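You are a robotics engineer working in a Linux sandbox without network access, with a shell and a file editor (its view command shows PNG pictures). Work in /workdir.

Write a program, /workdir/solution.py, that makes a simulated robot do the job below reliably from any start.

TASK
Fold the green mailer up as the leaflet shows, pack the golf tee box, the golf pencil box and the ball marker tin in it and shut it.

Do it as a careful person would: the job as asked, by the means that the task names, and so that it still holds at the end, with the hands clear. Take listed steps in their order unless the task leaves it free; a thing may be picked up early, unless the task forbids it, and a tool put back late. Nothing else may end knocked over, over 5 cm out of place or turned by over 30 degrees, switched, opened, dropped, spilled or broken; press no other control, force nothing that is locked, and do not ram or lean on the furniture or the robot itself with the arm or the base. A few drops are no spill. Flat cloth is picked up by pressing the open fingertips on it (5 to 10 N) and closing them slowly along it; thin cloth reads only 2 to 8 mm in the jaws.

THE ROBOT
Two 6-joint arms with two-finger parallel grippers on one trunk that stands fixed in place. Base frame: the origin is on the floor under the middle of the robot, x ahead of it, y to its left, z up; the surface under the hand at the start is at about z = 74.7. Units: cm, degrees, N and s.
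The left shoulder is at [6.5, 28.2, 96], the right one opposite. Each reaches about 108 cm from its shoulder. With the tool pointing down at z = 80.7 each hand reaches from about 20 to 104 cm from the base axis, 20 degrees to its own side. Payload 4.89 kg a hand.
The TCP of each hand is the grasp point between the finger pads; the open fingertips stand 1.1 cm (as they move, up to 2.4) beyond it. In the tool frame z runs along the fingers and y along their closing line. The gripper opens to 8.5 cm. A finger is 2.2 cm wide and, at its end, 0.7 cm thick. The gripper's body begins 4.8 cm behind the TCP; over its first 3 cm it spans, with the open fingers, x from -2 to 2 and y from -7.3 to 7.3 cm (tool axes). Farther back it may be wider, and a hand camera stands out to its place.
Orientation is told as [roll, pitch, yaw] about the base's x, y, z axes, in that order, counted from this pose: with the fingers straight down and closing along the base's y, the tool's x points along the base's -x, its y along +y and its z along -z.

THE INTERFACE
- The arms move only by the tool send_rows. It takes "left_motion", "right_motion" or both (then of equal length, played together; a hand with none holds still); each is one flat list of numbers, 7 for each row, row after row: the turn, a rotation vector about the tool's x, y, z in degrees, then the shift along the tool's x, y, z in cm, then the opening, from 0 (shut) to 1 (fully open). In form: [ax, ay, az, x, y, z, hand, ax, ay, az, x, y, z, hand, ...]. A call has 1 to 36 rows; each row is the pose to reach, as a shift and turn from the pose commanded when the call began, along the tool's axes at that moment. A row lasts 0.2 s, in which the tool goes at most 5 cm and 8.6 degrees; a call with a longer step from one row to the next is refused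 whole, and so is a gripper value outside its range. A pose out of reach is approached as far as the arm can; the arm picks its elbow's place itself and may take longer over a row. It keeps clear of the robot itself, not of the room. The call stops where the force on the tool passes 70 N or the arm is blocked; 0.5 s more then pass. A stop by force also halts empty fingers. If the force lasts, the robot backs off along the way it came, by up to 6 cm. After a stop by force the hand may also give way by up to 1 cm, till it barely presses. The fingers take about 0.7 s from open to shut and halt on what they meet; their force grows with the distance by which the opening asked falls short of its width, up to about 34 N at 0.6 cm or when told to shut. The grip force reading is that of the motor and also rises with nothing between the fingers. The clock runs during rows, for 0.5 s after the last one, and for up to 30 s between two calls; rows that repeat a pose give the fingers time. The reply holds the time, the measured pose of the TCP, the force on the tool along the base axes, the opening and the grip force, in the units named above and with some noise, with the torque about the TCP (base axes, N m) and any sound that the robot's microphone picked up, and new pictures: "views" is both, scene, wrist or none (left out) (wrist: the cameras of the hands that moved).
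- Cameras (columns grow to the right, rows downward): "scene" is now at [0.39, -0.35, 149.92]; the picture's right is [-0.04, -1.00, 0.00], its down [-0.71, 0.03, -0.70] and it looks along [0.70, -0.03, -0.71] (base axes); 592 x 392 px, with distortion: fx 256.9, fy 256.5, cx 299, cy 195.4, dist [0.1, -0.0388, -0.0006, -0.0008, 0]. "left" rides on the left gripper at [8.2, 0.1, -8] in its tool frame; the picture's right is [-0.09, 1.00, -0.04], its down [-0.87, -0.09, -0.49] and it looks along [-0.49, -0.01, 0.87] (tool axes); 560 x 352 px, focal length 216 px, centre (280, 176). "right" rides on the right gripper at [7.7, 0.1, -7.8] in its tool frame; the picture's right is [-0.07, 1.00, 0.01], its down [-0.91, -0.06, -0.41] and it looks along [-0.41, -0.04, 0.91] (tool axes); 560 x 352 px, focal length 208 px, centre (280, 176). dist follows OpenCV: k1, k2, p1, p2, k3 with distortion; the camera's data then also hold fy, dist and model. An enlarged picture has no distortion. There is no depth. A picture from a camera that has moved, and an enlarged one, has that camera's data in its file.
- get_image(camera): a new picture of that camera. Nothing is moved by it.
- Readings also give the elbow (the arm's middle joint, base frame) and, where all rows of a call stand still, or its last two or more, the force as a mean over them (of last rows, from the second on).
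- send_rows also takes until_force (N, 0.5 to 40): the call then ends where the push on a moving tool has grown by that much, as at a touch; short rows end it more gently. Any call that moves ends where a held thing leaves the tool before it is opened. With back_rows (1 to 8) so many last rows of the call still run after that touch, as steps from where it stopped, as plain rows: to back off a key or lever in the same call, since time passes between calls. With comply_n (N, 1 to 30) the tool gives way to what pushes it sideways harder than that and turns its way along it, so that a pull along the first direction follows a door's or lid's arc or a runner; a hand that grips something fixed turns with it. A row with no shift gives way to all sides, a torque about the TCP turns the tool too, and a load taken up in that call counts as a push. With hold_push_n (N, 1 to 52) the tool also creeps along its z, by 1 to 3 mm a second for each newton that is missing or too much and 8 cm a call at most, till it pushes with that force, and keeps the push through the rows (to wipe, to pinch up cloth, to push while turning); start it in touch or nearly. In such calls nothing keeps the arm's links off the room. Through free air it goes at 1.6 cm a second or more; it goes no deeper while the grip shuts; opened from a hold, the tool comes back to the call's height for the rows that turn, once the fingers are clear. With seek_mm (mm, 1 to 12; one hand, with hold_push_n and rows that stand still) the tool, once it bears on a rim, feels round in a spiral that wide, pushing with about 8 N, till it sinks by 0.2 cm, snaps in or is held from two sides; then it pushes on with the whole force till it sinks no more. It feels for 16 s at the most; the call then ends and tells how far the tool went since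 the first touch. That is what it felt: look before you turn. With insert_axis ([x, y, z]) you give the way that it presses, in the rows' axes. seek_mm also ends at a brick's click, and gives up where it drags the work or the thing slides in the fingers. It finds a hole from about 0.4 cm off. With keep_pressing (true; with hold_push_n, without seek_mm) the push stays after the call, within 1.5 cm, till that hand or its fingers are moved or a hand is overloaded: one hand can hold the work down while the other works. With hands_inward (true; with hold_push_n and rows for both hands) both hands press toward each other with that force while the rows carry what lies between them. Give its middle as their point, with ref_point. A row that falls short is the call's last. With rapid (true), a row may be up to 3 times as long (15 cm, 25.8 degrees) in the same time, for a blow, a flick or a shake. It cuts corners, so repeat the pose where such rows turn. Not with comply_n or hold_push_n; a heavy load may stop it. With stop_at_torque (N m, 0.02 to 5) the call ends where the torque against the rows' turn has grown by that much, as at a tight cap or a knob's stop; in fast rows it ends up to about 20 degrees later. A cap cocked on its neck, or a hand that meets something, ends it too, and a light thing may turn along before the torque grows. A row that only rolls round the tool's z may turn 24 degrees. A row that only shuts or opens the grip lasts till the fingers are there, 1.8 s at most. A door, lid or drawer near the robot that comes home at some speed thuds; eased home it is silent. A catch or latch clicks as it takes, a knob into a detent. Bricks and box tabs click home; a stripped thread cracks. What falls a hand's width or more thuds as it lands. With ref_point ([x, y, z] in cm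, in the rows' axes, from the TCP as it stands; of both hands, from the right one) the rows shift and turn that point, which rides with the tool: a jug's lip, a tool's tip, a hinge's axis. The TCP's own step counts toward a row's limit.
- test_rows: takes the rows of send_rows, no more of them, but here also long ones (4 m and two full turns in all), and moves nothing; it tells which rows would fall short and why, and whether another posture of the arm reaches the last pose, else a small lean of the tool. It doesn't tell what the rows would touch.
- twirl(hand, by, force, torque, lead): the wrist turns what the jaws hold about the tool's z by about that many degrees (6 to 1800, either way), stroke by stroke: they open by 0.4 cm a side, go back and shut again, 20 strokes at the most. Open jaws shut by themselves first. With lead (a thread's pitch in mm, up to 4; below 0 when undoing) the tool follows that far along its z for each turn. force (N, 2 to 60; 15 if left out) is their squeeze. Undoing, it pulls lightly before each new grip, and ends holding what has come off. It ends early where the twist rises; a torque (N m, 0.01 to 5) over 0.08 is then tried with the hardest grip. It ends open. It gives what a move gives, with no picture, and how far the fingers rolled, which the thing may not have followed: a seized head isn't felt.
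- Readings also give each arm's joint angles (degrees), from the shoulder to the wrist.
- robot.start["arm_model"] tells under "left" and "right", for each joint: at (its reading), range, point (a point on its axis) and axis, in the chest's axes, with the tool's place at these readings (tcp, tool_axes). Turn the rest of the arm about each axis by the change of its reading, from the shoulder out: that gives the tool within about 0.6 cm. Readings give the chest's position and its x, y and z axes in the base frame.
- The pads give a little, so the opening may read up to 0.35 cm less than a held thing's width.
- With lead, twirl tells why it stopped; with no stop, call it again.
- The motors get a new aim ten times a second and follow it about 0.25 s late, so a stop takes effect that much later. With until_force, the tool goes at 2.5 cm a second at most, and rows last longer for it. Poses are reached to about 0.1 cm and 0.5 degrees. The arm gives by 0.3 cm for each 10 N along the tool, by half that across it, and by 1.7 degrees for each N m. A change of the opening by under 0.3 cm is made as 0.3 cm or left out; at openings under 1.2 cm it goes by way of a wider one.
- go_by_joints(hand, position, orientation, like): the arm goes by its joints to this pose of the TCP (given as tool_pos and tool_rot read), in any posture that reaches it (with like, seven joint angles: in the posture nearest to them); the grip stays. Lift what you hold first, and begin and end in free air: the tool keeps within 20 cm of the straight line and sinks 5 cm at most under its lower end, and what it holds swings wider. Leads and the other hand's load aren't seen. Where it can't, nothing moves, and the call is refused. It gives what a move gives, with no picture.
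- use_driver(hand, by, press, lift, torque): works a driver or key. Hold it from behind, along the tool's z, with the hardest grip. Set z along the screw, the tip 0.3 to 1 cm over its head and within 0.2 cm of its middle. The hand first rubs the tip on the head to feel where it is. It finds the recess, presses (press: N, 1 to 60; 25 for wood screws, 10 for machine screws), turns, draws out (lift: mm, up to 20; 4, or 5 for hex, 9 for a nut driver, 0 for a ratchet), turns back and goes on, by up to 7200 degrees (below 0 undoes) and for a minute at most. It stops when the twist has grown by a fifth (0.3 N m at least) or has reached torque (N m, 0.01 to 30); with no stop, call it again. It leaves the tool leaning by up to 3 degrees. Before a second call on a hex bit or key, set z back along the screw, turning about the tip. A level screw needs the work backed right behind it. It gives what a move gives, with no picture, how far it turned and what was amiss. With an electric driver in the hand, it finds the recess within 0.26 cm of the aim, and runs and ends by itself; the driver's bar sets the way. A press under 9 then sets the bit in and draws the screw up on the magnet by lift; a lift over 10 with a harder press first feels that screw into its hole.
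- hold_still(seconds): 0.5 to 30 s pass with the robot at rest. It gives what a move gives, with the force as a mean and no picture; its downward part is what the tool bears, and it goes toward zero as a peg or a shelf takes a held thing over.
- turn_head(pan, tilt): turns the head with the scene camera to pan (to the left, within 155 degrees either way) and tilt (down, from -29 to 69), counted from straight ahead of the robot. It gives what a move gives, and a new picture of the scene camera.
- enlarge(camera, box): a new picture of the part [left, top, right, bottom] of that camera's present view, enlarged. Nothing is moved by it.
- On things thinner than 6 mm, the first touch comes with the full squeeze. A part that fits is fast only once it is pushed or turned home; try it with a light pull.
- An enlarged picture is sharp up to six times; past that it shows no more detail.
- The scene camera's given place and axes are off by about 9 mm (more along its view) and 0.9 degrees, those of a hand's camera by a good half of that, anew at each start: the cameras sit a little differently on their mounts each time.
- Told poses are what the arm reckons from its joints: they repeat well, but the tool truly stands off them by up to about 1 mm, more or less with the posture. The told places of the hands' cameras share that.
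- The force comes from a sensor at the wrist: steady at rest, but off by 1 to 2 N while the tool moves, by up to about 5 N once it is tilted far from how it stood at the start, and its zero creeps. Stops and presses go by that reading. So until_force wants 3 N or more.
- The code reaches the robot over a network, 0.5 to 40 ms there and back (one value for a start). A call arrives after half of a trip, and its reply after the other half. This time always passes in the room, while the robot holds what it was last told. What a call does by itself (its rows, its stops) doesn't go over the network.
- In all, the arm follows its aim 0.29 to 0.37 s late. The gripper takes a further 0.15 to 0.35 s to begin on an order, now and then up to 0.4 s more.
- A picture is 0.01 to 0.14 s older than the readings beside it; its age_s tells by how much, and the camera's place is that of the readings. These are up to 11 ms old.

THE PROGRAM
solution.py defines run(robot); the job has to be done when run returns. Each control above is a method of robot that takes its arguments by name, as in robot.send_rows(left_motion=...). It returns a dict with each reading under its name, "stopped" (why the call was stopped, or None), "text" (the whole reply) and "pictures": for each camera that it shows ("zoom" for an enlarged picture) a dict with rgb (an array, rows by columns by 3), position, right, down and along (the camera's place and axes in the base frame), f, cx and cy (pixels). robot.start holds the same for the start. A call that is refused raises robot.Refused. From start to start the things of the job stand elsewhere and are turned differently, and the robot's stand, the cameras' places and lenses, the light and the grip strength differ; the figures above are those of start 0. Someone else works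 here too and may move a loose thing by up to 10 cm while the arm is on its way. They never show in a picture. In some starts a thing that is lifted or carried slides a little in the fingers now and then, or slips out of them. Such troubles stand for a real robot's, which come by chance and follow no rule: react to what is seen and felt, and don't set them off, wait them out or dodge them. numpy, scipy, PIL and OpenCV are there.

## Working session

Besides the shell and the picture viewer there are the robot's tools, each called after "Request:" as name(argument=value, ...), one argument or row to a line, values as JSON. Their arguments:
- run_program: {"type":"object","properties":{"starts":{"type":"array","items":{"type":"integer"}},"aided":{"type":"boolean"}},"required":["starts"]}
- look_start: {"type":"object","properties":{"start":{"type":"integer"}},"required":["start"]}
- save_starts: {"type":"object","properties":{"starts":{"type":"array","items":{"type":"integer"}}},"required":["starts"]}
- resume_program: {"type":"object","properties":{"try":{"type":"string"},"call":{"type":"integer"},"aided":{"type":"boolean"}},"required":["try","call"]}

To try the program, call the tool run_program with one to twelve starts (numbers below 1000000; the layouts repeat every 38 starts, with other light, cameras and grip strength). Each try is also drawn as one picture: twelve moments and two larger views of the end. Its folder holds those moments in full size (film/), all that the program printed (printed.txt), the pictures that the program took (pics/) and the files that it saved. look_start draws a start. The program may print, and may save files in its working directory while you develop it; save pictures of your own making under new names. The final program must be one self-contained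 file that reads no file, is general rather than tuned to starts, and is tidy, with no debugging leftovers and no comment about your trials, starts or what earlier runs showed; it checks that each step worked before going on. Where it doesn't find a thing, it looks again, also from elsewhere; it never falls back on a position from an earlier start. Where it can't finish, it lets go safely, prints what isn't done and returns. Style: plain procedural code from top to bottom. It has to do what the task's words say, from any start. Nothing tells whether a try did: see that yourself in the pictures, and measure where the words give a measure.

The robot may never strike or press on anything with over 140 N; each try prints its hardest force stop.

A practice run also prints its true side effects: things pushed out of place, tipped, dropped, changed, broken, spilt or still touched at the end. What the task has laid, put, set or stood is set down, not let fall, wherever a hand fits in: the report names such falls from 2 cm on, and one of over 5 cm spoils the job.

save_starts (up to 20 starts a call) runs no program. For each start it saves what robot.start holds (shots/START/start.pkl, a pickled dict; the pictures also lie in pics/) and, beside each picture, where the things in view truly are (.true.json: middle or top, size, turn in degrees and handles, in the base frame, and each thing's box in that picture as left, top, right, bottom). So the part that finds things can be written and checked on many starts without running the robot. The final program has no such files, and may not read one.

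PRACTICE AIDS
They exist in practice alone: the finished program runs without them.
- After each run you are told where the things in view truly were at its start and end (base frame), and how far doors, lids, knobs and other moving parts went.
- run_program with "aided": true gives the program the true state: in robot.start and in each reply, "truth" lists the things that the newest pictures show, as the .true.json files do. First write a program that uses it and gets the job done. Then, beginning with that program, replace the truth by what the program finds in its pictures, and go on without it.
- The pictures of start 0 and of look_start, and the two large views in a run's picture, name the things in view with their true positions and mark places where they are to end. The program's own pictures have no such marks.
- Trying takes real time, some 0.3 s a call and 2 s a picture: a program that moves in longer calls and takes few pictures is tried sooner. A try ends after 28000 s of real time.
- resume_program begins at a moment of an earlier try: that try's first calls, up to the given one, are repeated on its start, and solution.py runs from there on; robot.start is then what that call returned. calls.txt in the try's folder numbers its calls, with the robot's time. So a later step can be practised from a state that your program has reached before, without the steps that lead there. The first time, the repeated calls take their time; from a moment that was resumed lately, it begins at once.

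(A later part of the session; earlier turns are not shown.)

```bash
cd /workdir && wc -l src/*.py && cat src/a_base.py src/b_see.py
```

```text
  174 src/a_base.py
  315 src/b_see.py
  127 src/c_place.py
  239 src/d_fold.py
  204 src/e_pack.py
   78 src/f_lid.py
   67 src/g_run.py
   54 src/z_dbg.py
 1258 total
"""Fold the green mailer, pack the three golf things in it and shut it.

Places on the mailer are given in its own frame: u to its right, v to its back and z up
from the table, with the origin under the middle of its base. Units are cm, degrees and N.
"""
import cv2
import numpy as np
from scipy.spatial.transform import Rotation

HANDS = ('left', 'right')
SIDE = {'left': -1, 'right': 1}
OTHER = {'left': 'right', 'right': 'left'}
OUTWARD = {'left': 180, 'right': 0}
UP = np.array([0.0, 0.0, 1.0])
DOWN = np.diag([-1.0, 1.0, -1.0])
OPEN = 8.5
CARD = 0.3

state = {}   # the robot, its newest readings and the pose last commanded to each hand
model = {}   # the mailer's place, its fold angles and the cameras' mounting errors


# ---------------------------------------------------------------- geometry

def turn(vector):
    return cv2.Rodrigues(np.radians(np.asarray(vector, float)))[0]


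def turn_x(angle):
    return turn([angle, 0, 0])


def turn_y(angle):
    return turn([0, angle, 0])


def turn_z(angle):
    return turn([0, 0, angle])


def cos_sin(angle):
    return np.cos(np.radians(angle)), np.sin(np.radians(angle))


def to_base(points, place=model):
    return np.asarray(points, float) @ turn_z(place['yaw']).T + [place['x'], place['y'], place['z']]


def to_mailer(points):
    return (np.asarray(points, float) - to_base([0, 0, 0])) @ turn_z(model['yaw'])


def tip_length(width):
    """How far the fingertips stand beyond the TCP at this opening."""
    return np.sqrt(5.715 ** 2 - (width / 2 - 0.544) ** 2) - 3.25


def tip_reach(tool, direction, half=(1.1, 0.42)):
    """How far the end face of the shut fingers extends from its middle in this direction."""
    return np.abs(tool.T @ direction)[:2] @ half


def aim(closing, toward=0, lean=0):
    """Tool axes that close along one azimuth, with the wrist leaning toward another."""
    c, s = cos_sin(toward)
    return turn([-s * lean, c * lean, 0]) @ turn_z(closing - 90) @ DOWN


def pose(tip, tool, width=0, offset=(0, 0, 0)):
    """Hand pose that puts the point between the fingertips (plus a tool offset) at a mailer place."""
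    axes = turn_z(model['yaw']) @ tool
    return to_base(tip) - axes @ (UP * tip_length(width) + offset), axes, width


def swing_twist(axes):
    """Split tool axes into a lean (a level rotation vector) and a turn about the upright."""
    wrist = -axes[:, 2]
    level = np.cross(UP, wrist)
    size = np.linalg.norm(level)
    swing = level / max(size, 1e-9) * np.degrees(np.arctan2(size, wrist[2]))
    rest = turn(-swing) @ axes @ DOWN
    return swing + UP * np.degrees(np.arctan2(rest[1, 0], rest[0, 0]))


# ---------------------------------------------------------------- motion

def measured(hand):
    reading = state['reading']
    axes = Rotation.from_euler('xyz', reading[hand + '_tool_rot'], degrees=True).as_matrix() @ DOWN
    return np.array(reading[hand + '_tool_pos'], float), axes


def opening(hand):
    return state['reading'][hand + '_grip_width']


def force(hand):
    return np.array(state['reading'][hand + '_contact_force']) @ turn_z(model['yaw'])


def fingertip(hand):
    position, axes = measured(hand)
    return to_mailer(position + axes[:, 2] * tip_length(opening(hand)))


def wait(seconds):
    state['reading'] = state['robot'].hold_still(seconds=seconds)


def in_rows(paths, step, spin):
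    """Cut the hands' paths into equally many rows of limited length and turn."""
    rows = {hand: [] for hand in paths}
    last = {hand: state[hand] for hand in paths}
    for index in range(max(len(path) for path in paths.values())):
        legs, count = {}, 1
        for hand, path in paths.items():
            goal = path[min(index, len(path) - 1)]
            start, end = (np.r_[p[0], swing_twist(p[1]), p[2]] for p in (last[hand], goal))
            change = end - start
            swing = np.hypot(change[3], change[4])
            angle = 1.05 * (0.6 * swing + max(abs(change[5]), 0.4 * swing))
            count = max(count, int(np.ceil(max(np.linalg.norm(change[:3]) / step, angle / spin))))
            legs[hand], last[hand] = (start, end), goal
        for hand, (start, end) in legs.items():
            for q in np.linspace(start, end, count + 1)[1:]:
                rows[hand].append((q[:3], turn([q[3], q[4], 0]) @ turn_z(q[5]) @ DOWN, q[6]))
    return rows


def move(paths, step=4.0, spin=8.0, **options):
    """Play a list of poses for one or both hands. True if the move ended early at a touch."""
    rows = in_rows(paths, step, spin)
    while any(rows.values()):
        motions = {}
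        for hand in rows:
            origin, frame, _ = state[hand]
            motions[hand + '_motion'] = [
                float(value) for position, axes, width in rows[hand][:36]
                for value in (*Rotation.from_matrix(frame.T @ axes).as_rotvec(degrees=True),
                              *(position - origin) @ frame, np.clip(width / OPEN, 0, 1))]
        reading = state['reading'] = state['robot'].send_rows(**motions, **options)
        state['clicks'] += sum(line.count('click') for line in reading['text'].split('\n') if 'heard' in line)
        stop = reading['stopped']
        done = int(stop.split('row ')[1].split()[0].strip(':')) if stop and 'in row ' in stop else 36
        for hand in rows:
            state[hand] = rows[hand][:done][-1]
        wanted = {hand: rows.get(hand, [])[done:] or [state[hand]] for hand in HANDS}
        rows = {hand: rows[hand][done:] for hand in rows}
        short = [hand for hand in HANDS if hand + ' hand out of reach' in reading['text']]
        for hand in HANDS if stop else short:
            state[hand] = (*measured(hand), state[hand][2])
        if stop and 'held thing left' in stop:
            rows = in_rows(wanted, step, spin)
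        elif stop and 'until_force' in options:
            return True
        elif stop:
            raise RuntimeError('a move was ' + stop)
        elif short and any(rows.values()):
            rows = in_rows(rows, step, spin)
    return False


def go(hand, *path, **options):
    return move({hand: path}, **options)


def lookout(hand):
    """Resting pose beside and above the mailer, from which the hand's camera sees all of it."""
    return pose([SIDE[hand] * 21, 0, 26], aim(180, OUTWARD[hand], 32))


def park():
    move({hand: [lookout(hand)] for hand in HANDS})


# ---------------------------------------------------------------- the mailer's shape

def mirrored(half):
    return half + [(-u, v) for u, v in half[::-1]]


def make_panels():
    """Each panel of the flat blank: its parent, a point on its crease, its folding axis, its outline."""
    panels = {
        'base': (None, (0, 0), (0, 0), mirrored([(8.83, -5.65), (8.83, 5.65)])),
        'front wall': ('base', (0, -5.65), (-1, 0), mirrored([(8.5, -12.92), (8.5, -5.65)])),
        'back wall': ('base', (0, 5.65), (1, 0), mirrored([(8.5, 5.65), (8.5, 12.93)])),
        'lid': ('back wall', (0, 12.93), (1, 0), mirrored([(7.7, 12.93), (7.7, 23.9)])),
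        'tuck': ('lid', (0, 23.9), (1, 0), mirrored([(7.17, 23.9), (7.17, 28.4), (6.5, 29.9), (5.1, 30.45)]))}
    ear = [(8.5, 6.03), (13.1, 6.03), (13.5, 6.43), (13.5, 11.15), (11.05, 12.5), (8.5, 12.68)]
    wing = [(7.7, 13.15), (8.65, 13.27), (9.7, 13.62), (10.8, 14.3), (11.95, 15.25), (13.3, 16.85),
            (13.86, 17.9), (13.86, 21.0), (7.7, 23.25)]
    for hand, sign in SIDE.items():
        for name, parent, outline in (
                ('front ear', 'front wall', [(u, -v) for u, v in ear]),
                ('back ear', 'back wall', ear),
                ('outer wall', 'base', [(8.83, -5.73), (16.13, -5.73), (16.13, 5.73), (8.83, 5.73)]),
                ('wall top', hand + ' outer wall', [(16.13, -5.3), (16.81, -5.3), (16.81, 5.3), (16.13, 5.3)]),
                ('inner wall', hand + ' wall top', [(16.81, -5.3), (23.7, -4.98), (23.7, 4.98), (16.81, 5.3)]),
                ('wing', 'lid', wing)):
            outline = [(sign * u, v) for u, v in outline]
            panels[hand + ' ' + name] = (parent, outline[0], (0, -sign), outline)
    return panels


PANELS = make_panels()


def make_mesh():
    """Per panel the corners of both faces and the border lines; and the cut edges in short pieces."""
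    corners, borders, pieces, facing, owner = [], [], [], [], []
    for index, (name, (_, _, _, outline)) in enumerate(PANELS.items()):
        outline = np.array(outline)
        creases = [p for other, p in PANELS.items() if p[0] and name in (other, p[0])]
        lines = []
        for a, b in zip(outline, np.roll(outline, -1, 0)):
            normal = np.array([b[1] - a[1], a[0] - b[0]]) / np.linalg.norm(b - a)
            normal *= np.sign(normal @ (a - outline.mean(0)))
            lines.append([*normal, -normal @ a])
            if any(abs(normal @ axis) + abs(normal @ (a - crease)) < 0.01 for _, crease, axis, _ in creases):
                continue
            cuts = np.linspace(a, b, int(np.linalg.norm(b - a) / 1.5) + 2)
            for p, q in zip(cuts, cuts[1:]):
                pieces.append([[*p, 0], [*q, 0], [*q, CARD], [*p, CARD]])
                facing.append([*normal, 0])
                owner.append(index)
        corners.append([[*p, z] for p in np.resize(outline, (9, 2)) for z in (0, CARD)])
        borders.append(np.resize(lines, (9, 3)))
    return [np.array(part) for part in (corners, borders, pieces, facing, owner)]


CORNERS, BORDERS, PIECES, FACING, OWNER = make_mesh()


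def panel_frames(place):
    """Turns and shifts that carry the flat panels to where they stand in the base frame."""
    frames = {None: (turn_z(place['yaw']), to_base([0, 0, 0], place))}
    for name, (parent, crease, axis, _) in PANELS.items():
        fold = turn(np.array([*axis, 0]) * place.get(name, 0))
        hinge = np.array([*crease, CARD / 2])
        axes, shift = frames[parent]
        frames[name] = axes @ fold, axes @ (hinge - fold @ hinge) + shift
    return [np.array([frames[name][part] for name in PANELS]) for part in (0, 1)]


# ---------------------------------------------------------------- cameras

def mounting(camera):
    return [(camera, index) for index in range(6)]


def eye(view, place=model):
    """Position and axes (right, down, along) of a picture's camera, less its mounting error."""
    axes = np.column_stack([view['right'], view['down'], view['along']])
    error = [place.get(key, 0) for key in mounting(view['camera'])]
    return view['position'] + axes @ error[:3], axes @ turn(error[3:])


def project(view, points, place=model):
    position, axes = eye(view, place)
    local = (points - position) @ axes
    flat = local[..., :2] / np.maximum(local[..., 2:], 0.5)
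    if view.get('dist') is not None:
        square = np.minimum((flat ** 2).sum(-1, keepdims=True), 3)
        flat = flat * (1 + view['dist'][0] * square + view['dist'][1] * square ** 2)
    return flat * [view['f'], view.get('fy', view['f'])] + [view['cx'], view['cy']]


def resample(view, image, points):
    """The image's values at a grid of points in the base frame; zero outside the picture."""
    return cv2.remap(image, project(view, points).astype(np.float32), None, cv2.INTER_LINEAR)


def as_view(camera, picture):
    """Add 'green' (1 on the card, -1 elsewhere) and 'known' (0 where the robot may hide it)."""
    red, green, blue = cv2.split(cv2.GaussianBlur(picture['rgb'].astype(np.float32), (0, 0), 0.7))
    tint = (green - red) / (green + red + 20)
    level = np.clip((tint - state.get(camera + ' tint', 0.11)) / 0.06, -1, 1)
    known = (blue < 1.08 * green) | (red > green)
    known &= (np.maximum(red, green) > 70) | (level > 0.99) | (red > 1.5 * blue + 10)
    known = known.astype(np.float32)
    return dict(picture, camera=camera, tint=tint, green=level * known, known=known)


def learn_colours(view):
    """Set the camera's limit between card and table from a view in which the mailer is placed."""
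    card = draw(view, model, view['green'].shape[::-1]) > 0
    known = view['known'] > 0
    if min((card & known).sum(), (~card & known).sum()) > 500:
        inside, outside = (np.median(view['tint'][part & known]) for part in (card, ~card))
        state[view['camera'] + ' tint'] = np.clip(0.6 * inside + 0.4 * outside, 0.02, 0.17)


def take_picture(camera):
    return as_view(camera, state['robot'].get_image(camera=camera)['pictures'][camera])


def zoom(camera, points, margin=0.12):
    """An enlarged picture round these points, or the whole picture if they are out of view."""
    view = dict(state['lens'][camera])
    if camera in HANDS:
        (position, axes), (position_then, axes_then) = measured(camera), view['hand']
        change = axes @ axes_then.T
        view.update({key: change @ view[key] for key in ('right', 'down', 'along')},
                    position=position + change @ (view['position'] - position_then))
    pixels = project(view, np.reshape(points, (-1, 3)))
    pad = margin * np.ptp(pixels, axis=0).max()
    box = np.clip([pixels.min(0) - pad, pixels.max(0) + pad], 0, view['rgb'].shape[1::-1])
    if (box[1] - box[0]).min() < 20:
        return take_picture(camera)
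    reply = state['robot'].enlarge(camera=camera, box=[int(value) for value in box.ravel()])
    return as_view(camera, reply['pictures']['zoom'])


# ---------------------------------------------------------------- finding the mailer

PLACE = ['x', 'y', 'yaw']


def card_corners(place=model):
    axes, shift = panel_frames(place)
    return CORNERS @ axes.transpose(0, 2, 1) + shift[:, None]


def draw(view, place, size):
    """How the mailer would look in this view: 1 on its green faces, -1 on cut edges and elsewhere."""
    axes, shift = panel_frames(place)
    position = eye(view, place)[0]
    pieces = PIECES @ axes[OWNER].transpose(0, 2, 1) + shift[OWNER, None]
    toward = np.einsum('nij,nj,ni->n', axes[OWNER], FACING, position - pieces[:, 0]) > 0
    pieces, owner = pieces[toward], OWNER[toward]
    ends = (pieces.mean(1) - shift[:, None]) @ axes
    rays = (position - shift[:, None]) @ axes - ends
    along = (CARD / 2 - ends[..., 2]) / (rays[..., 2] + 1e-9)
    hits = ends + rays * along[..., None]
    hits[..., 2] = 1
    hidden = ((hits @ BORDERS.transpose(0, 2, 1)).max(2) < 0.1) & (along > 0) & (along < 1)
    hidden[owner, np.arange(len(owner))] = False

    def fine(points):
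        return np.round((project(view, points, place) * 2 + 0.5) * 16).astype(np.int32)

    image = np.zeros(np.multiply(view['green'].shape, 2), np.uint8)
    for corners in fine(CORNERS @ axes.transpose(0, 2, 1) + shift[:, None]):
        cv2.fillConvexPoly(image, cv2.convexHull(corners), 255, shift=4)
    for piece in fine(pieces[~hidden.any(0)]):
        cv2.fillConvexPoly(image, piece, 0, shift=4)
    image = cv2.resize(image, view['green'].shape[::-1], interpolation=cv2.INTER_AREA)
    return cv2.resize(image, size, interpolation=cv2.INTER_AREA).astype(np.float32) / 127.5 - 1


def agreement(views, place):
    """Green seen on the drawn mailer less other colours seen on it, as a share of all green seen."""
    score = sum(((draw(view, place, view['green'].shape[::-1]) + 1) / 2 * view['green']).sum() for view in views)
    return score / (1 + sum(np.maximum(view['green'], 0).sum() for view in views))


def spread(key):
    """How far a value may plausibly lie from its last estimate, and a change that just shows."""
    if key in PANELS:
        return 15, 0.3
    if isinstance(key, tuple):
        return (1.0 if key[0] == 'scene' else 0.5), 0.05
    return (10, 0.15) if key == 'yaw' else (5, 0.05)


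def fit(views, place, keys, scales=(16, 16, 8, 8, 4, 4, 2, 2, 2)):
    """Adjust the named values, from coarse to fine, until the drawn mailer matches the pictures."""
    first = np.array([place.get(key, 0) for key in keys], float)
    sigma, nudge = np.array([spread(key) for key in keys]).T
    values = first.copy()
    for scale in scales:
        place = {**place, **dict(zip(keys, values))}
        normal, pull = np.diag(1 / sigma ** 2), (first - values) / sigma ** 2
        for view in views:
            size = tuple(max(4, side // scale) for side in view['green'].shape[::-1])
            known, green = (cv2.resize(view[part], size, interpolation=cv2.INTER_AREA) for part in ('known', 'green'))

            def misfit(change):
                return cv2.GaussianBlur(known * draw(view, {**place, **change}, size) - green, (3, 3), 0).ravel()

            error = misfit({})
            slopes = np.zeros((len(keys), error.size), np.float32)
            for index, (key, step) in enumerate(zip(keys, nudge * scale)):
                if not isinstance(key, tuple) or key[0] == view['camera']:
                    slopes[index] = (misfit({key: place[key] + step}) - misfit({key: place[key] - step})) / (2 * step)
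            weighted = slopes / (1 + error ** 2 * 4 / scale)
            normal += weighted @ slopes.T
            pull -= weighted @ error
        values += np.clip(np.linalg.solve(normal, pull), -4 * nudge * scale, 4 * nudge * scale)
    return {**place, **dict(zip(keys, values))}


def table_grid():
    """Points a centimetre apart at table height; rows run along x and columns along y."""
    x, y = np.mgrid[0:140, -70:100]
    return np.dstack([x, y, np.full(x.shape, model['z'])])


def footprint(place, grid):
    """The cells of the grid that the mailer covers, seen from above."""
    image = np.zeros(grid.shape[:2], np.uint8)
    for corners in card_corners(place):
        cells = np.round((corners - grid[0, 0])[:, 1::-1] * 16).astype(np.int32)
        cv2.fillConvexPoly(image, cv2.convexHull(cells), 1, shift=4)
    return image


def search_blank(view):
    """The best place for the flat blank anywhere on the table, and how well it matches there."""
    grid = table_grid()
    seen = cv2.copyMakeBorder(resample(view, view['green'], grid), *[34] * 4, cv2.BORDER_CONSTANT)
    best = (-np.inf, {})
    for yaw in range(-270, 90, 6):
        shape = footprint(dict(zip('xyz', grid[34, 34]), yaw=yaw), grid[:69, :69]).astype(np.float32)
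        _, score, _, (column, row) = cv2.minMaxLoc(cv2.matchTemplate(seen, shape / shape.sum(), cv2.TM_CCORR))
        if score > best[0]:
            best = score, dict(zip('xyz', grid[row, column]), yaw=yaw)
    return best


def find_blank():
    """Take the hands out of the way and find the flat blank; returns the head camera's view."""
    move({'left': [(np.array([48.0, 46, 106]), DOWN, 0)], 'right': [(np.array([48.0, -38, 106]), DOWN, 0)]})
    for pan, tilt in ((4, 50), (25, 50), (-15, 50), (4, 66)):
        view = as_view('scene', state['robot'].turn_head(pan=pan, tilt=tilt)['pictures']['scene'])
        state['lens']['scene'] = view
        score, place = search_blank(view)
        if score > 0.45:
            model.update(fit([view], {**model, **place}, PLACE, (4, 2, 2)))
            learn_colours(view)
            return view
    raise RuntimeError('the flat mailer was not found')


def calibrate():
    """Work out the cameras' mounting errors from the flat blank, seen from two poses of each hand."""
    move({hand: [pose([SIDE[hand] * 19, 7, 21], aim(180 + 90 * SIDE[hand], OUTWARD[hand], 15))] for hand in HANDS})
    wait(0.5)
    views = [take_picture(hand) for hand in HANDS]
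    park()
    wait(0.5)
    views += [zoom(camera, card_corners()) for camera in ('scene', *HANDS)]
    keep('cal', views)  #DBG
    model.update(follow(views, model))
    for view in views[2:]:
        learn_colours(view)
    views = [as_view(view['camera'], view) for view in views]
    model.update(fit(views, model, PLACE + mounting('scene') + mounting('left') + mounting('right')))
    compare('cal', views)  #DBG


def follow(views, place):
    """The mailer's place in these views, also where it has been moved by a hand's width."""
    best = fit(views, place, PLACE, (32, 16, 16, 8))
    if np.hypot(best['x'] - place['x'], best['y'] - place['y']) > 3:
        guesses = [fit(views, {**best, 'yaw': best['yaw'] + change}, PLACE, (32, 32, 16, 16, 8, 8)) for change in (-30, 0, 30)]
        best = max(guesses, key=lambda guess: agreement(views, guess))
    return best


def look(*changed):
    """Measure the mailer's place and folds from the lookouts; changed names the folds just worked on."""
    park()
    wait(0.5)
    folds = [name for name, (parent, *_) in PANELS.items()
             if name not in state['locked'] and (name in changed or max(abs(model[name]), abs(model.get(parent, 0))) > 5)]
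    guesses = [model, {**model, **{name: 0 for name in changed}}]
    views = [zoom(camera, [card_corners(guess) for guess in guesses]) for camera in ('scene', *HANDS)]
    keep('look', views, changed)  #DBG
    best = max(guesses + [follow(views, guess) for guess in guesses], key=lambda guess: agreement(views, guess))
    for scales in ((8, 8, 4), (4, 4, 2, 2)):
        for name in changed:
            best = max(({**best, name: angle} for angle in range(-30, 116, 3)), key=lambda guess: agreement(views, guess))
        best = fit(views, best, PLACE + folds, scales)
    model.update(best)
    compare('look', views)  #DBG
    if agreement(views, model) < 0.5:
        raise RuntimeError('the mailer is not where it was')


def confirm_place(hand):
    """Check with the free hand's camera that the mailer was not moved before it was held."""
    view = zoom(hand, card_corners())
    seen = fit([view], model, PLACE, (16, 16, 8, 4, 4))
    show('confirm %s' % np.round([seen[k] - model[k] for k in PLACE], 2))  #DBG
    if np.hypot(seen['x'] - model['x'], seen['y'] - model['y']) > 1 or abs(seen['yaw'] - model['yaw']) > 4:
        raise RuntimeError('the mailer has moved')
```

```bash
cd /workdir && cat src/c_place.py src/d_fold.py
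```

```text
# ---------------------------------------------------------------- sliding the blank into reach

def signed_distance(mask):
    mask = mask.astype(np.uint8)
    return cv2.distanceTransform(mask, cv2.DIST_L2, 5) - cv2.distanceTransform(1 - mask, cv2.DIST_L2, 5)


def map_table(view):
    """For each cell of the table grid: how far it lies inside the table's edge and from other things."""
    grid = table_grid()
    red, green, blue = cv2.split(np.log(resample(view, view['rgb'], grid).astype(np.float32) + 10))
    colour = np.dstack([red - blue, green - (red + blue) / 2, green])
    from_blank = -signed_distance(footprint(model, grid))
    wood = np.median(colour[(from_blank > 2) & (from_blank < 8)], axis=0)
    warmth, hue, light = cv2.split(colour - wood)
    bare = (warmth > -0.06 - 0.25 * abs(wood[0])) & (np.abs(hue) < 0.08 + 0.3 * abs(wood[1])) | (from_blank < 1.5)
    top = cv2.morphologyEx((bare & (light > -0.2) | (from_blank < 0)).astype(np.uint8), cv2.MORPH_OPEN, np.ones((5, 5)))
    _, labels = cv2.connectedComponents(top | (from_blank < 2.5))
    patch = (labels == labels.flat[from_blank.argmin()]) & (top > 0) & (from_blank > 2.5)
    table = np.zeros(top.shape, np.uint8)
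    cv2.fillConvexPoly(table, cv2.convexHull(cv2.findNonZero((patch | (from_blank < -2)).astype(np.uint8))), 1)
    inside = signed_distance(table)
    things = cv2.morphologyEx((~bare & (inside > 2)).astype(np.uint8), cv2.MORPH_OPEN, np.ones((3, 3)))
    return inside, signed_distance(things == 0)


def carried(points, places):
    """Where points of the blank lie in the base frame for each (x, y, yaw) of places."""
    places = np.asarray(places, float)[..., None, :]
    c, s = cos_sin(places[..., 2])
    u, v = np.asarray(points, float).T
    return np.stack([places[..., 0] + c * u - s * v, places[..., 1] + s * u + c * v], -1)


def shortfall(field, points, places, wanted):
    """By how much the least value of a table map under these points of the blank stays below wanted."""
    cells = np.clip(np.round(carried(points, places) - table_grid()[0, 0, :2]).astype(int), 0, np.subtract(field.shape, 1))
    return np.maximum(0, wanted - field[cells[..., 0], cells[..., 1]].min(-1))


def choose_place(inside, clearance):
    """The (x, y, yaw) that suits both arms best while the blank lies on the table, clear of other things."""
    places = np.mgrid[44:77, 8:33, -104:-76:2].reshape(3, -1).T
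    x, y, yaw = places.T
    cost = ((x - 62) / 8) ** 2 + ((y - 19) / 4) ** 2 + ((yaw + 90 - 0.4 * (x - 62)) / 5) ** 2
    cost += 2 * shortfall(clearance, PIECES[:, 0, :2], places, 3.5) ** 2
    cost += 3 * shortfall(inside, [(-9, -6), (9, -6), (1, -14), (4, -14)], places, 3) ** 2
    return places[cost.argmin()].astype(float)


def plan_slide(goal, inside, clearance):
    """Places through which the blank goes to the goal, turning by 45 degrees at most between two."""
    start = np.array([model[key] for key in PLACE])
    vias = start + np.mgrid[-16:17:4, -16:17:4, 0:1.1:0.25].reshape(3, -1).T * [1, 1, goal[2] - start[2]]
    vias[:, :2] += (goal - start)[:2] / 2
    ways = np.concatenate([np.linspace(start, vias, 8)[1:], np.linspace(vias, goal, 8)[1:]])
    cost = (shortfall(clearance, PIECES[:, 0, :2], ways, 2) ** 2 + shortfall(inside, [(0, 0)], ways, 9) ** 2).sum(0)
    via = vias[(cost + (((vias - (start + goal) / 2) / [8, 8, 30]) ** 2).sum(1)).argmin()]
    stops = [start, goal] if np.allclose(via, (start + goal) / 2) else [start, via, goal]
    return [place for a, b in zip(stops, stops[1:]) for place in np.linspace(a, b, int(abs(b[2] - a[2]) / 45) + 2)[1:]]


def choose_corners(way, inside, clearance):
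    """Fingertip places in two opposite inner corners of the outline that stay side by side on this way."""
    pairs = [[(-11.7, 13.5), (11.7, 13.5)]]
    for u, v in ((14.28, 6.88), (11.7, 13.5), (8.45, 24.4)):
        pairs += [[(-14.28, -6.88), (u, v)], [(-u, v), (14.28, -6.88)]]

    def cost(pair):
        left, right = carried(pair, way).transpose(1, 0, 2)
        stretch = max(np.linalg.norm(left - [6, 42], axis=1).max(), np.linalg.norm(right - [6, -42], axis=1).max())
        return (max(0, 24 - (left - right)[:, 1].min()) + 2 * max(0, stretch - 86) + 0.1 * np.abs(left - right)[:, 0].max()
                + max(0, 36 - left[:, 0].min())
                + 3 * shortfall(inside, pair, way[0], 5) + 3 * shortfall(clearance, pair, way[0], 6))

    return np.array(min(pairs, key=cost))


def slide_to(goal, inside, clearance):
    """Two fingertips touch the table, which tells its height, close in on the blank and slide it."""
    def between(place, z, gap):
        axes = turn_z(place[2]) @ aim(180)
        return {hand: [(np.array([*spot, model['z'] + z + tip_length(0)]), axes, 0)]
                for hand, spot in zip(HANDS, carried(corners + outward * gap, place))}

    def follow_on(*stops, **options):
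        move({hand: [between(*stop)[hand][0] for stop in stops] for hand in HANDS}, **options)

    before = np.array([model[key] for key in PLACE])
    corners = choose_corners(np.linspace(before, goal, 12), inside, clearance)
    outward = np.sign(corners) * [(1.3, 0.2) if abs(v - 13.5) < 1 else (0.8, 0.8) for _, v in corners]
    follow_on((before, 19, 2))
    wait(0.5)
    views = [take_picture(hand) for hand in HANDS]
    model.update(fit(views, follow(views, model), PLACE + ['z']))
    compare('hover', views)  #DBG
    start = np.array([model[key] for key in PLACE])
    follow_on((start, 10, 2), (start, 3.5, 2))
    heights = []
    for hand in HANDS:
        if move({hand: between(start, -2, 2)[hand]}, step=0.25, until_force=4):
            heights.append(fingertip(hand)[2])
    if not heights:
        raise RuntimeError('the fingers did not reach the table')
    model['z'] += min(heights)
    show('touch %s z %.2f %s' % (np.round(heights, 2), model['z'], corners.tolist()))  #DBG
    follow_on((start, 0.03, 2), (start, 0.03, 0), (start, 0.03, 0), step=0.5)
    show('caged')  #DBG
    follow_on(*[(place, 0.03, 0) for place in np.linspace(start, goal, 12)], step=0.8)
    model.update(zip(PLACE, goal))
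    show('slid')  #DBG
    follow_on((goal, 0.03, 1), (goal, 1, 1), (goal, 16, 1))


def place_blank():
    inside, clearance = map_table(find_blank())
    goal = choose_place(inside, clearance)
    for _ in range(4):
        show('via %s' % np.round(plan_slide(goal, inside, clearance)).tolist())  #DBG
        for place in plan_slide(goal, inside, clearance):
            slide_to(place, inside, clearance)
        find_blank()
        if np.all(np.abs([model[key] for key in PLACE] - goal) < (4, 4, 6)):
            break
    calibrate()


# ---------------------------------------------------------------- holding the mailer

def press_on(hand, spot, tool, push):
    """Hold the mailer down with the shut fingers."""
    tip = spot + UP * tip_reach(tool, UP)
    go(hand, pose(tip - tool[:, 2] * 14, tool))
    if go(hand, pose(tip + UP * 0.6, tool), until_force=15):
        raise RuntimeError('something is in the way of the holding hand')
    zero, goal = force(hand), tip - UP * push * 0.035
    for _ in range(3):
        go(hand, pose(goal, tool), step=0.4)
        error = force(hand) - zero - UP * push
        if np.abs(error).max() < 3:
            break
        goal = goal + np.clip(error / [45, 45, 22], -0.6, 0.6)
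    show('press %s' % (fingertip(hand) - tip))  #DBG
    if abs(fingertip(hand)[2] - tip[2]) > 0.6:
        raise RuntimeError('the holding hand missed the card')
    state['pressed'] = tip, tool


def lift_off(hand):
    tip, tool = state['pressed']
    go(hand, *[pose(tip + UP * z, tool) for z in (-0.6, 0, 0.6)], pose(tip - tool[:, 2] * 14, tool))


def on_front_wall(hand, u=4.4, width=0, wall=90, up=0, roll=0):
    """The hand pinching the front wall; roll tips the whole blank about its edge on the hand's side."""
    sign = SIDE[hand]
    tilt, tip_over, pivot = turn_x(90 - wall), turn_y(sign * roll), np.array([sign * 24, 0, 0])
    tip = [sign * u, -5.65, CARD / 2 + up] + tilt @ (UP * 4.3)
    tool = aim(180 + 90 * sign, OUTWARD[hand], np.interp(u, (2.6, 4.4), (4, 12)))
    return pose(pivot + tip_over @ (tip - pivot), tip_over @ tilt @ tool, width)


def pinch_front_wall(hand, u=4.4):
    wall = np.clip(model['front wall'], 60, 100)
    go(hand, pose([SIDE[hand] * 10, -13, 20], aim(180 + 90 * SIDE[hand]), 4), on_front_wall(hand, u, 4, wall, 6), step=3)
    if go(hand, on_front_wall(hand, u, 4, wall), until_force=8):
        raise RuntimeError('the fingers did not get over the front wall')
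    go(hand, *[on_front_wall(hand, u, width, wall) for width in (2.5, 1.3, 0, 0, 0)])
    show('pinched')  #DBG
    if not 0.1 < opening(hand) < 0.7:
        raise RuntimeError('the front wall is not between the fingers')
    return wall


def release_front_wall(hand, u=4.4, wall=90):
    go(hand, *[on_front_wall(hand, u, width, wall) for width in (0, 2, 4)], on_front_wall(hand, u, 4, wall, 6),
       pose([SIDE[hand] * 8, -12, 17], aim(180 + 90 * SIDE[hand]), 4), step=3)


def against(point, normal, tool, gap=0):
    """Shut fingers touching a panel at this point of its mid-plane, to push it along the normal."""
    return pose(point - normal * (CARD / 2 + gap + tip_reach(tool, normal)), tool)


def finger_against(point, normal, tool, width, gap=0):
    """The same for one finger of the open hand."""
    back = CARD / 2 + gap + tip_reach(tool, normal, (1.1, 0.21))
    return pose(point - normal * back, tool, width, (0, width / 2 + 0.21, 0))


# ---------------------------------------------------------------- folding the tray

def hook_front_edge(push):
    """One pad presses on the front wall's edge, lifts it by friction and rolls in underneath."""
    upright = aim(270)

    def at(depth, z, yaw=4, roll=-2, lean=2, corner=1.1, rise=0):
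        tool = turn_x(lean) @ turn_z(-yaw) @ turn_y(roll) @ upright
        v = -5.65 + depth - np.sqrt(7.27 ** 2 - min(z, 4) ** 2)
        return pose([3.6 - corner, v, z], tool, OPEN, upright.T @ [-corner, -OPEN / 2, rise])

    go('right', at(-2, 8), at(-1, 1.5), at(-0.8, 0.6))
    zero = force('right')
    for z in (-0.1, -0.25, -0.4):
        go('right', at(-0.8, z), step=0.3)
        load = (force('right') - zero)[2]
        if load > 1:
            break
    z += (load - 0.7) / 22
    for depth in push / 25 + 0.2 * np.arange(5):
        go('right', at(depth, z), step=0.3)
        load = (zero - force('right'))[1]
        if load > push / 2:
            break
    else:
        raise RuntimeError("the finger did not meet the front wall's edge")
    depth += (push - load) / 22
    show('hook z %.2f d %.2f f %.1f' % (z, depth, load))  #DBG
    go('right', at(depth + 0.04, z + 0.45, 4, 3), at(depth + 0.08, z + 0.9, 4, 18),
       at(depth + 0.1, z + 1.0, -4, 18, 6, -1.1, 0.7), at(depth + 0.12, z + 1.3, -4, 8, 25, -1.1, 0.7),
       at(depth + 0.22, z + 1.5, -3, 0, 48, -1.1, 0.7), at(depth + 0.08, z + 2.2, 0, 0, 48, -1.1, 1.8),
       step=0.4, spin=4)


def fold_front_wall(attempt):
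    def push(angle):
        c, s = cos_sin(angle)
        r = np.interp(angle, (25, 60), (5.8, 5.3))
        tool = turn_x(np.interp(angle, (25, 120), (48, 5))) @ turn_y(np.interp(angle, (25, 70), (0, 14))) @ aim(270)
        return finger_against([3.6, -5.65 - r * c, CARD / 2 + r * s], np.array([0, s, c]), tool,
                              np.interp(angle, (30, 100), (OPEN, 4.5)), np.interp(angle, (25, 50), (0.6, 0)))

    press_on('left', [-2.5, 2.5, CARD], aim(135, 135, 22), 30)
    confirm_place('right')
    if model['front wall'] < 22:
        hook_front_edge((7, 8.5, 6)[attempt % 3])
    else:
        go('right', pose([3.6, -19, 8], turn_x(48) @ aim(270), OPEN))
    go('right', *[push(angle) for angle in range(25, 146, 10)], push(148), step=1)
    show('over')  #DBG
    wait(10)
    go('right', *[push(angle) for angle in range(135, 54, -10)], pose([5, -8, 15], aim(270, 0, 14), 8), step=2)
    lift_off('left')
    model['front wall'] = 78


def fold_back_wall(attempt):
    def jaw(u, z, width=OPEN):
        return pose([u, 26.5, z], aim(195, 195, 55), width, (0, width / 2, 0))

    def lever(angle, u=-5.2):
        c, s = cos_sin(angle)
        tool = aim(np.interp(angle, (0, 90), (195, 90)), np.interp(angle, (12, 60), (195, 180)), 45)
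        return finger_against([u, 5.65 + 20.6 * c, CARD / 2 + 20.6 * s], np.array([0, -s, c]), tool, OPEN,
                              np.interp(angle, (0, 70), (1.5, 0)))

    def push(angle, r=20.6, u=-4.5):
        c, s = cos_sin(angle)
        toward = np.interp(angle, (12, 50), (195, 180))
        tool = turn_x(-np.interp(angle, (100, 130), (0, 12))) @ aim(toward, toward, np.interp(angle, (90, 130), (55, 30)))
        return against([u, 5.65 + r * c, CARD / 2 + r * s], np.array([0, -s, c]), tool)

    if model['back wall'] < 22:
        # Tip the blank by its front wall so that a finger gets under the tuck, then break the crease.
        wall = pinch_front_wall('right')
        go('left', jaw(-9, 12), jaw(-8.5, 1.3))
        go('right', on_front_wall('right', wall=wall, roll=12), step=1.5)
        go('left', jaw(-4.7, 1.3), step=2)
        go('right', on_front_wall('right', wall=wall - 5), step=1.5)
        go('left', *[jaw(-4.7, 1.3, width) for width in np.linspace(8, 2, 12)])
        show('under'); snap()  #DBG
        release_front_wall('right', wall=wall - 5)
        press_on('right', [3, -0.5, CARD], aim(270, 0, 18), 20)
        go('left', *[jaw(-4.7, 1.3, width) for width in np.linspace(2.5, OPEN, 12)])
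        go('left', *[lever(angle) for angle in range(12, 73, 6)], step=2)
        show('72'); snap()  #DBG
        go('left', *[lever(angle) for angle in range(66, 23, -6)], lever(24, -16), step=2.5)
        lift_off('right')
    else:
        go('left', push(24, u=-22))
    press_on('right', [14.8, 0, CARD], aim(180, 0, 42), 25)
    go('left', *[push(14, u=-11)] * 3, push(14), *[push(angle) for angle in range(20, 131, 10)], push(130, 8, -3), step=2.5)
    show('130')  #DBG
    go('left', *[push(angle, 7, -3) for angle in (140, 148, 154)], step=0.5)
    show('154'); snap()  #DBG
    wait(30)
    go('left', push(135, 7, -3), push(125, 9, -3), *[push(angle) for angle in range(125, 74, -10)], push(75, u=-20), step=2.5)
    lift_off('right')
    model['back wall'] = 86


def fold_ears(hand, attempt):
    sign = SIDE[hand]

    def push(end, angle, gap=0, out=0):
        c, s = cos_sin(angle)
        r = np.interp(angle, (40, 90), (4.0, 3.6))
        tool = turn_z(-sign * np.interp(angle, (60, 140), (0, 12 * (end > 0)))) @ aim(180, OUTWARD[hand], 56)
        return against([sign * (8.5 + r * c + out), end * (5.65 - r * s), 1.8], np.array([-sign * s, -end * c, 0]), tool, gap)

    pinch_front_wall(OTHER[hand])
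    go(OTHER[hand], on_front_wall(OTHER[hand]), on_front_wall(OTHER[hand], up=-0.3), step=0.5)
    for end, name in ((-1, hand + ' front ear'), (1, hand + ' back ear')):
        go(hand, push(end, 0, 2.5, 7), push(end, 0, 2.5))
        go(hand, *[push(end, angle) for angle in range(0, 151, 10)], step=1)
        show('ear')  #DBG
        wait(8)
        go(hand, *[push(end, angle) for angle in range(140, 49, -15)], push(end, 50, 0, 7), step=2)
        model[name] = 85
    release_front_wall(OTHER[hand])


def fold_side(hand, attempt):
    sign, holder = SIDE[hand], OTHER[hand]

    def rod(u, z):
        return pose([sign * u, -2, z], aim(180, OUTWARD[hand], 55))

    def push(u, z, r, angle, lean, v=-2, gap=0):
        c, s = cos_sin(angle)
        return against([sign * (u + r * c), v, z + r * s], np.array([-sign * s, 0, c]), aim(180, OUTWARD[hand], lean), gap)

    def jaws(inner, outer, z, lean=0):
        return pose([sign * (inner + outer) / 2, lean * 0.15 - 0.5, z], aim(180, 270, lean), outer - inner)

    pinch_front_wall(holder)
    go(holder, on_front_wall(holder), step=0.5)
    # Tip the blank so that the fingers get under the flap, and raise the outer wall with it.
    go(hand, rod(26.5, 10), rod(26.5, 4))
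    go(holder, on_front_wall(holder, roll=11), step=1.5)
    show('roll')  #DBG
    go(hand, rod(21, 4), step=2)
    go(holder, on_front_wall(holder, up=-0.3), step=1)
    go(hand, *[push(8.83, CARD / 2, 12.6, angle, np.interp(angle, (40, 90), (55, 40)), gap=np.interp(angle, (0, 40), (1.5, 0)))
               for angle in range(30, 91, 6)], step=1.5)
    show('up')  #DBG
    # Roll the inner wall over the ears, squeeze both walls together and draw the tabs into their slots.
    go(hand, *[push(8.83 - 0.43 * t, 8.1 - 0.2 * t, 4.8, 90 + 90 * t, 40 - 30 * t, 1.5 * t - 2)
               for t in np.linspace(1 / 9, 1, 9)], step=1)
    show('over')  #DBG
    go(hand, *[jaws(3.6, outer, 8.2) for outer in [*np.linspace(4.5, 12, 10), 12, 12]])
    go(hand, *[jaws(4, 12, 6.6)] * 2, *[jaws(4.1, outer, 6) for outer in np.linspace(11.5, 9.1, 6)],
       jaws(5.3, 9.1, 4.3, 8), jaws(6.6, 9.1, 3.2, 20), step=0.4)
    show('w2.5')  #DBG
    state['clicks'] = 0
    go(hand, jaws(7.05, 9.05, 3.4, 20), jaws(7.45, 9.05, 3.7, 20), jaws(7.75, 9.05, 4, 20), *[jaws(8.49, 8.49, 4.2, 20)] * 3)
    show('w0')  #DBG
    for z in (2, 1, 0, -0.5, -1):
        go(hand, jaws(8.49, 8.49, z, 20), step=0.25)
        show('slide %.1f clicks %d' % (z, state['clicks']))  #DBG
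        if state['clicks'] >= 2:
            break
    snap()  #DBG
    go(hand, *[jaws(7.5, 9.5, 2.8, 20)] * 3, jaws(7.5, 9.5, 10, 20))
    go(hand, *[pose([sign * 8.3, 0, 8.8], aim(180, 270, 12))] * 4)
    go(hand, pose([sign * 8.3, 0, 6.6], aim(180, 270, 12)), step=0.2)
    show('top clicks %d' % state['clicks'])  #DBG
    go(hand, pose([sign * 8.3, 0, 11], aim(180, 270, 12)), step=1)
    go(hand, lookout(hand))
    release_front_wall(holder)
    if state['clicks']:
        state['locked'].update({'front wall': 89.3, 'back wall': 90, hand + ' wall top': 84, hand + ' inner wall': 95},
                               **{hand + part: 89.6 for part in (' outer wall', ' front ear', ' back ear')})
        model.update(state['locked'])
```

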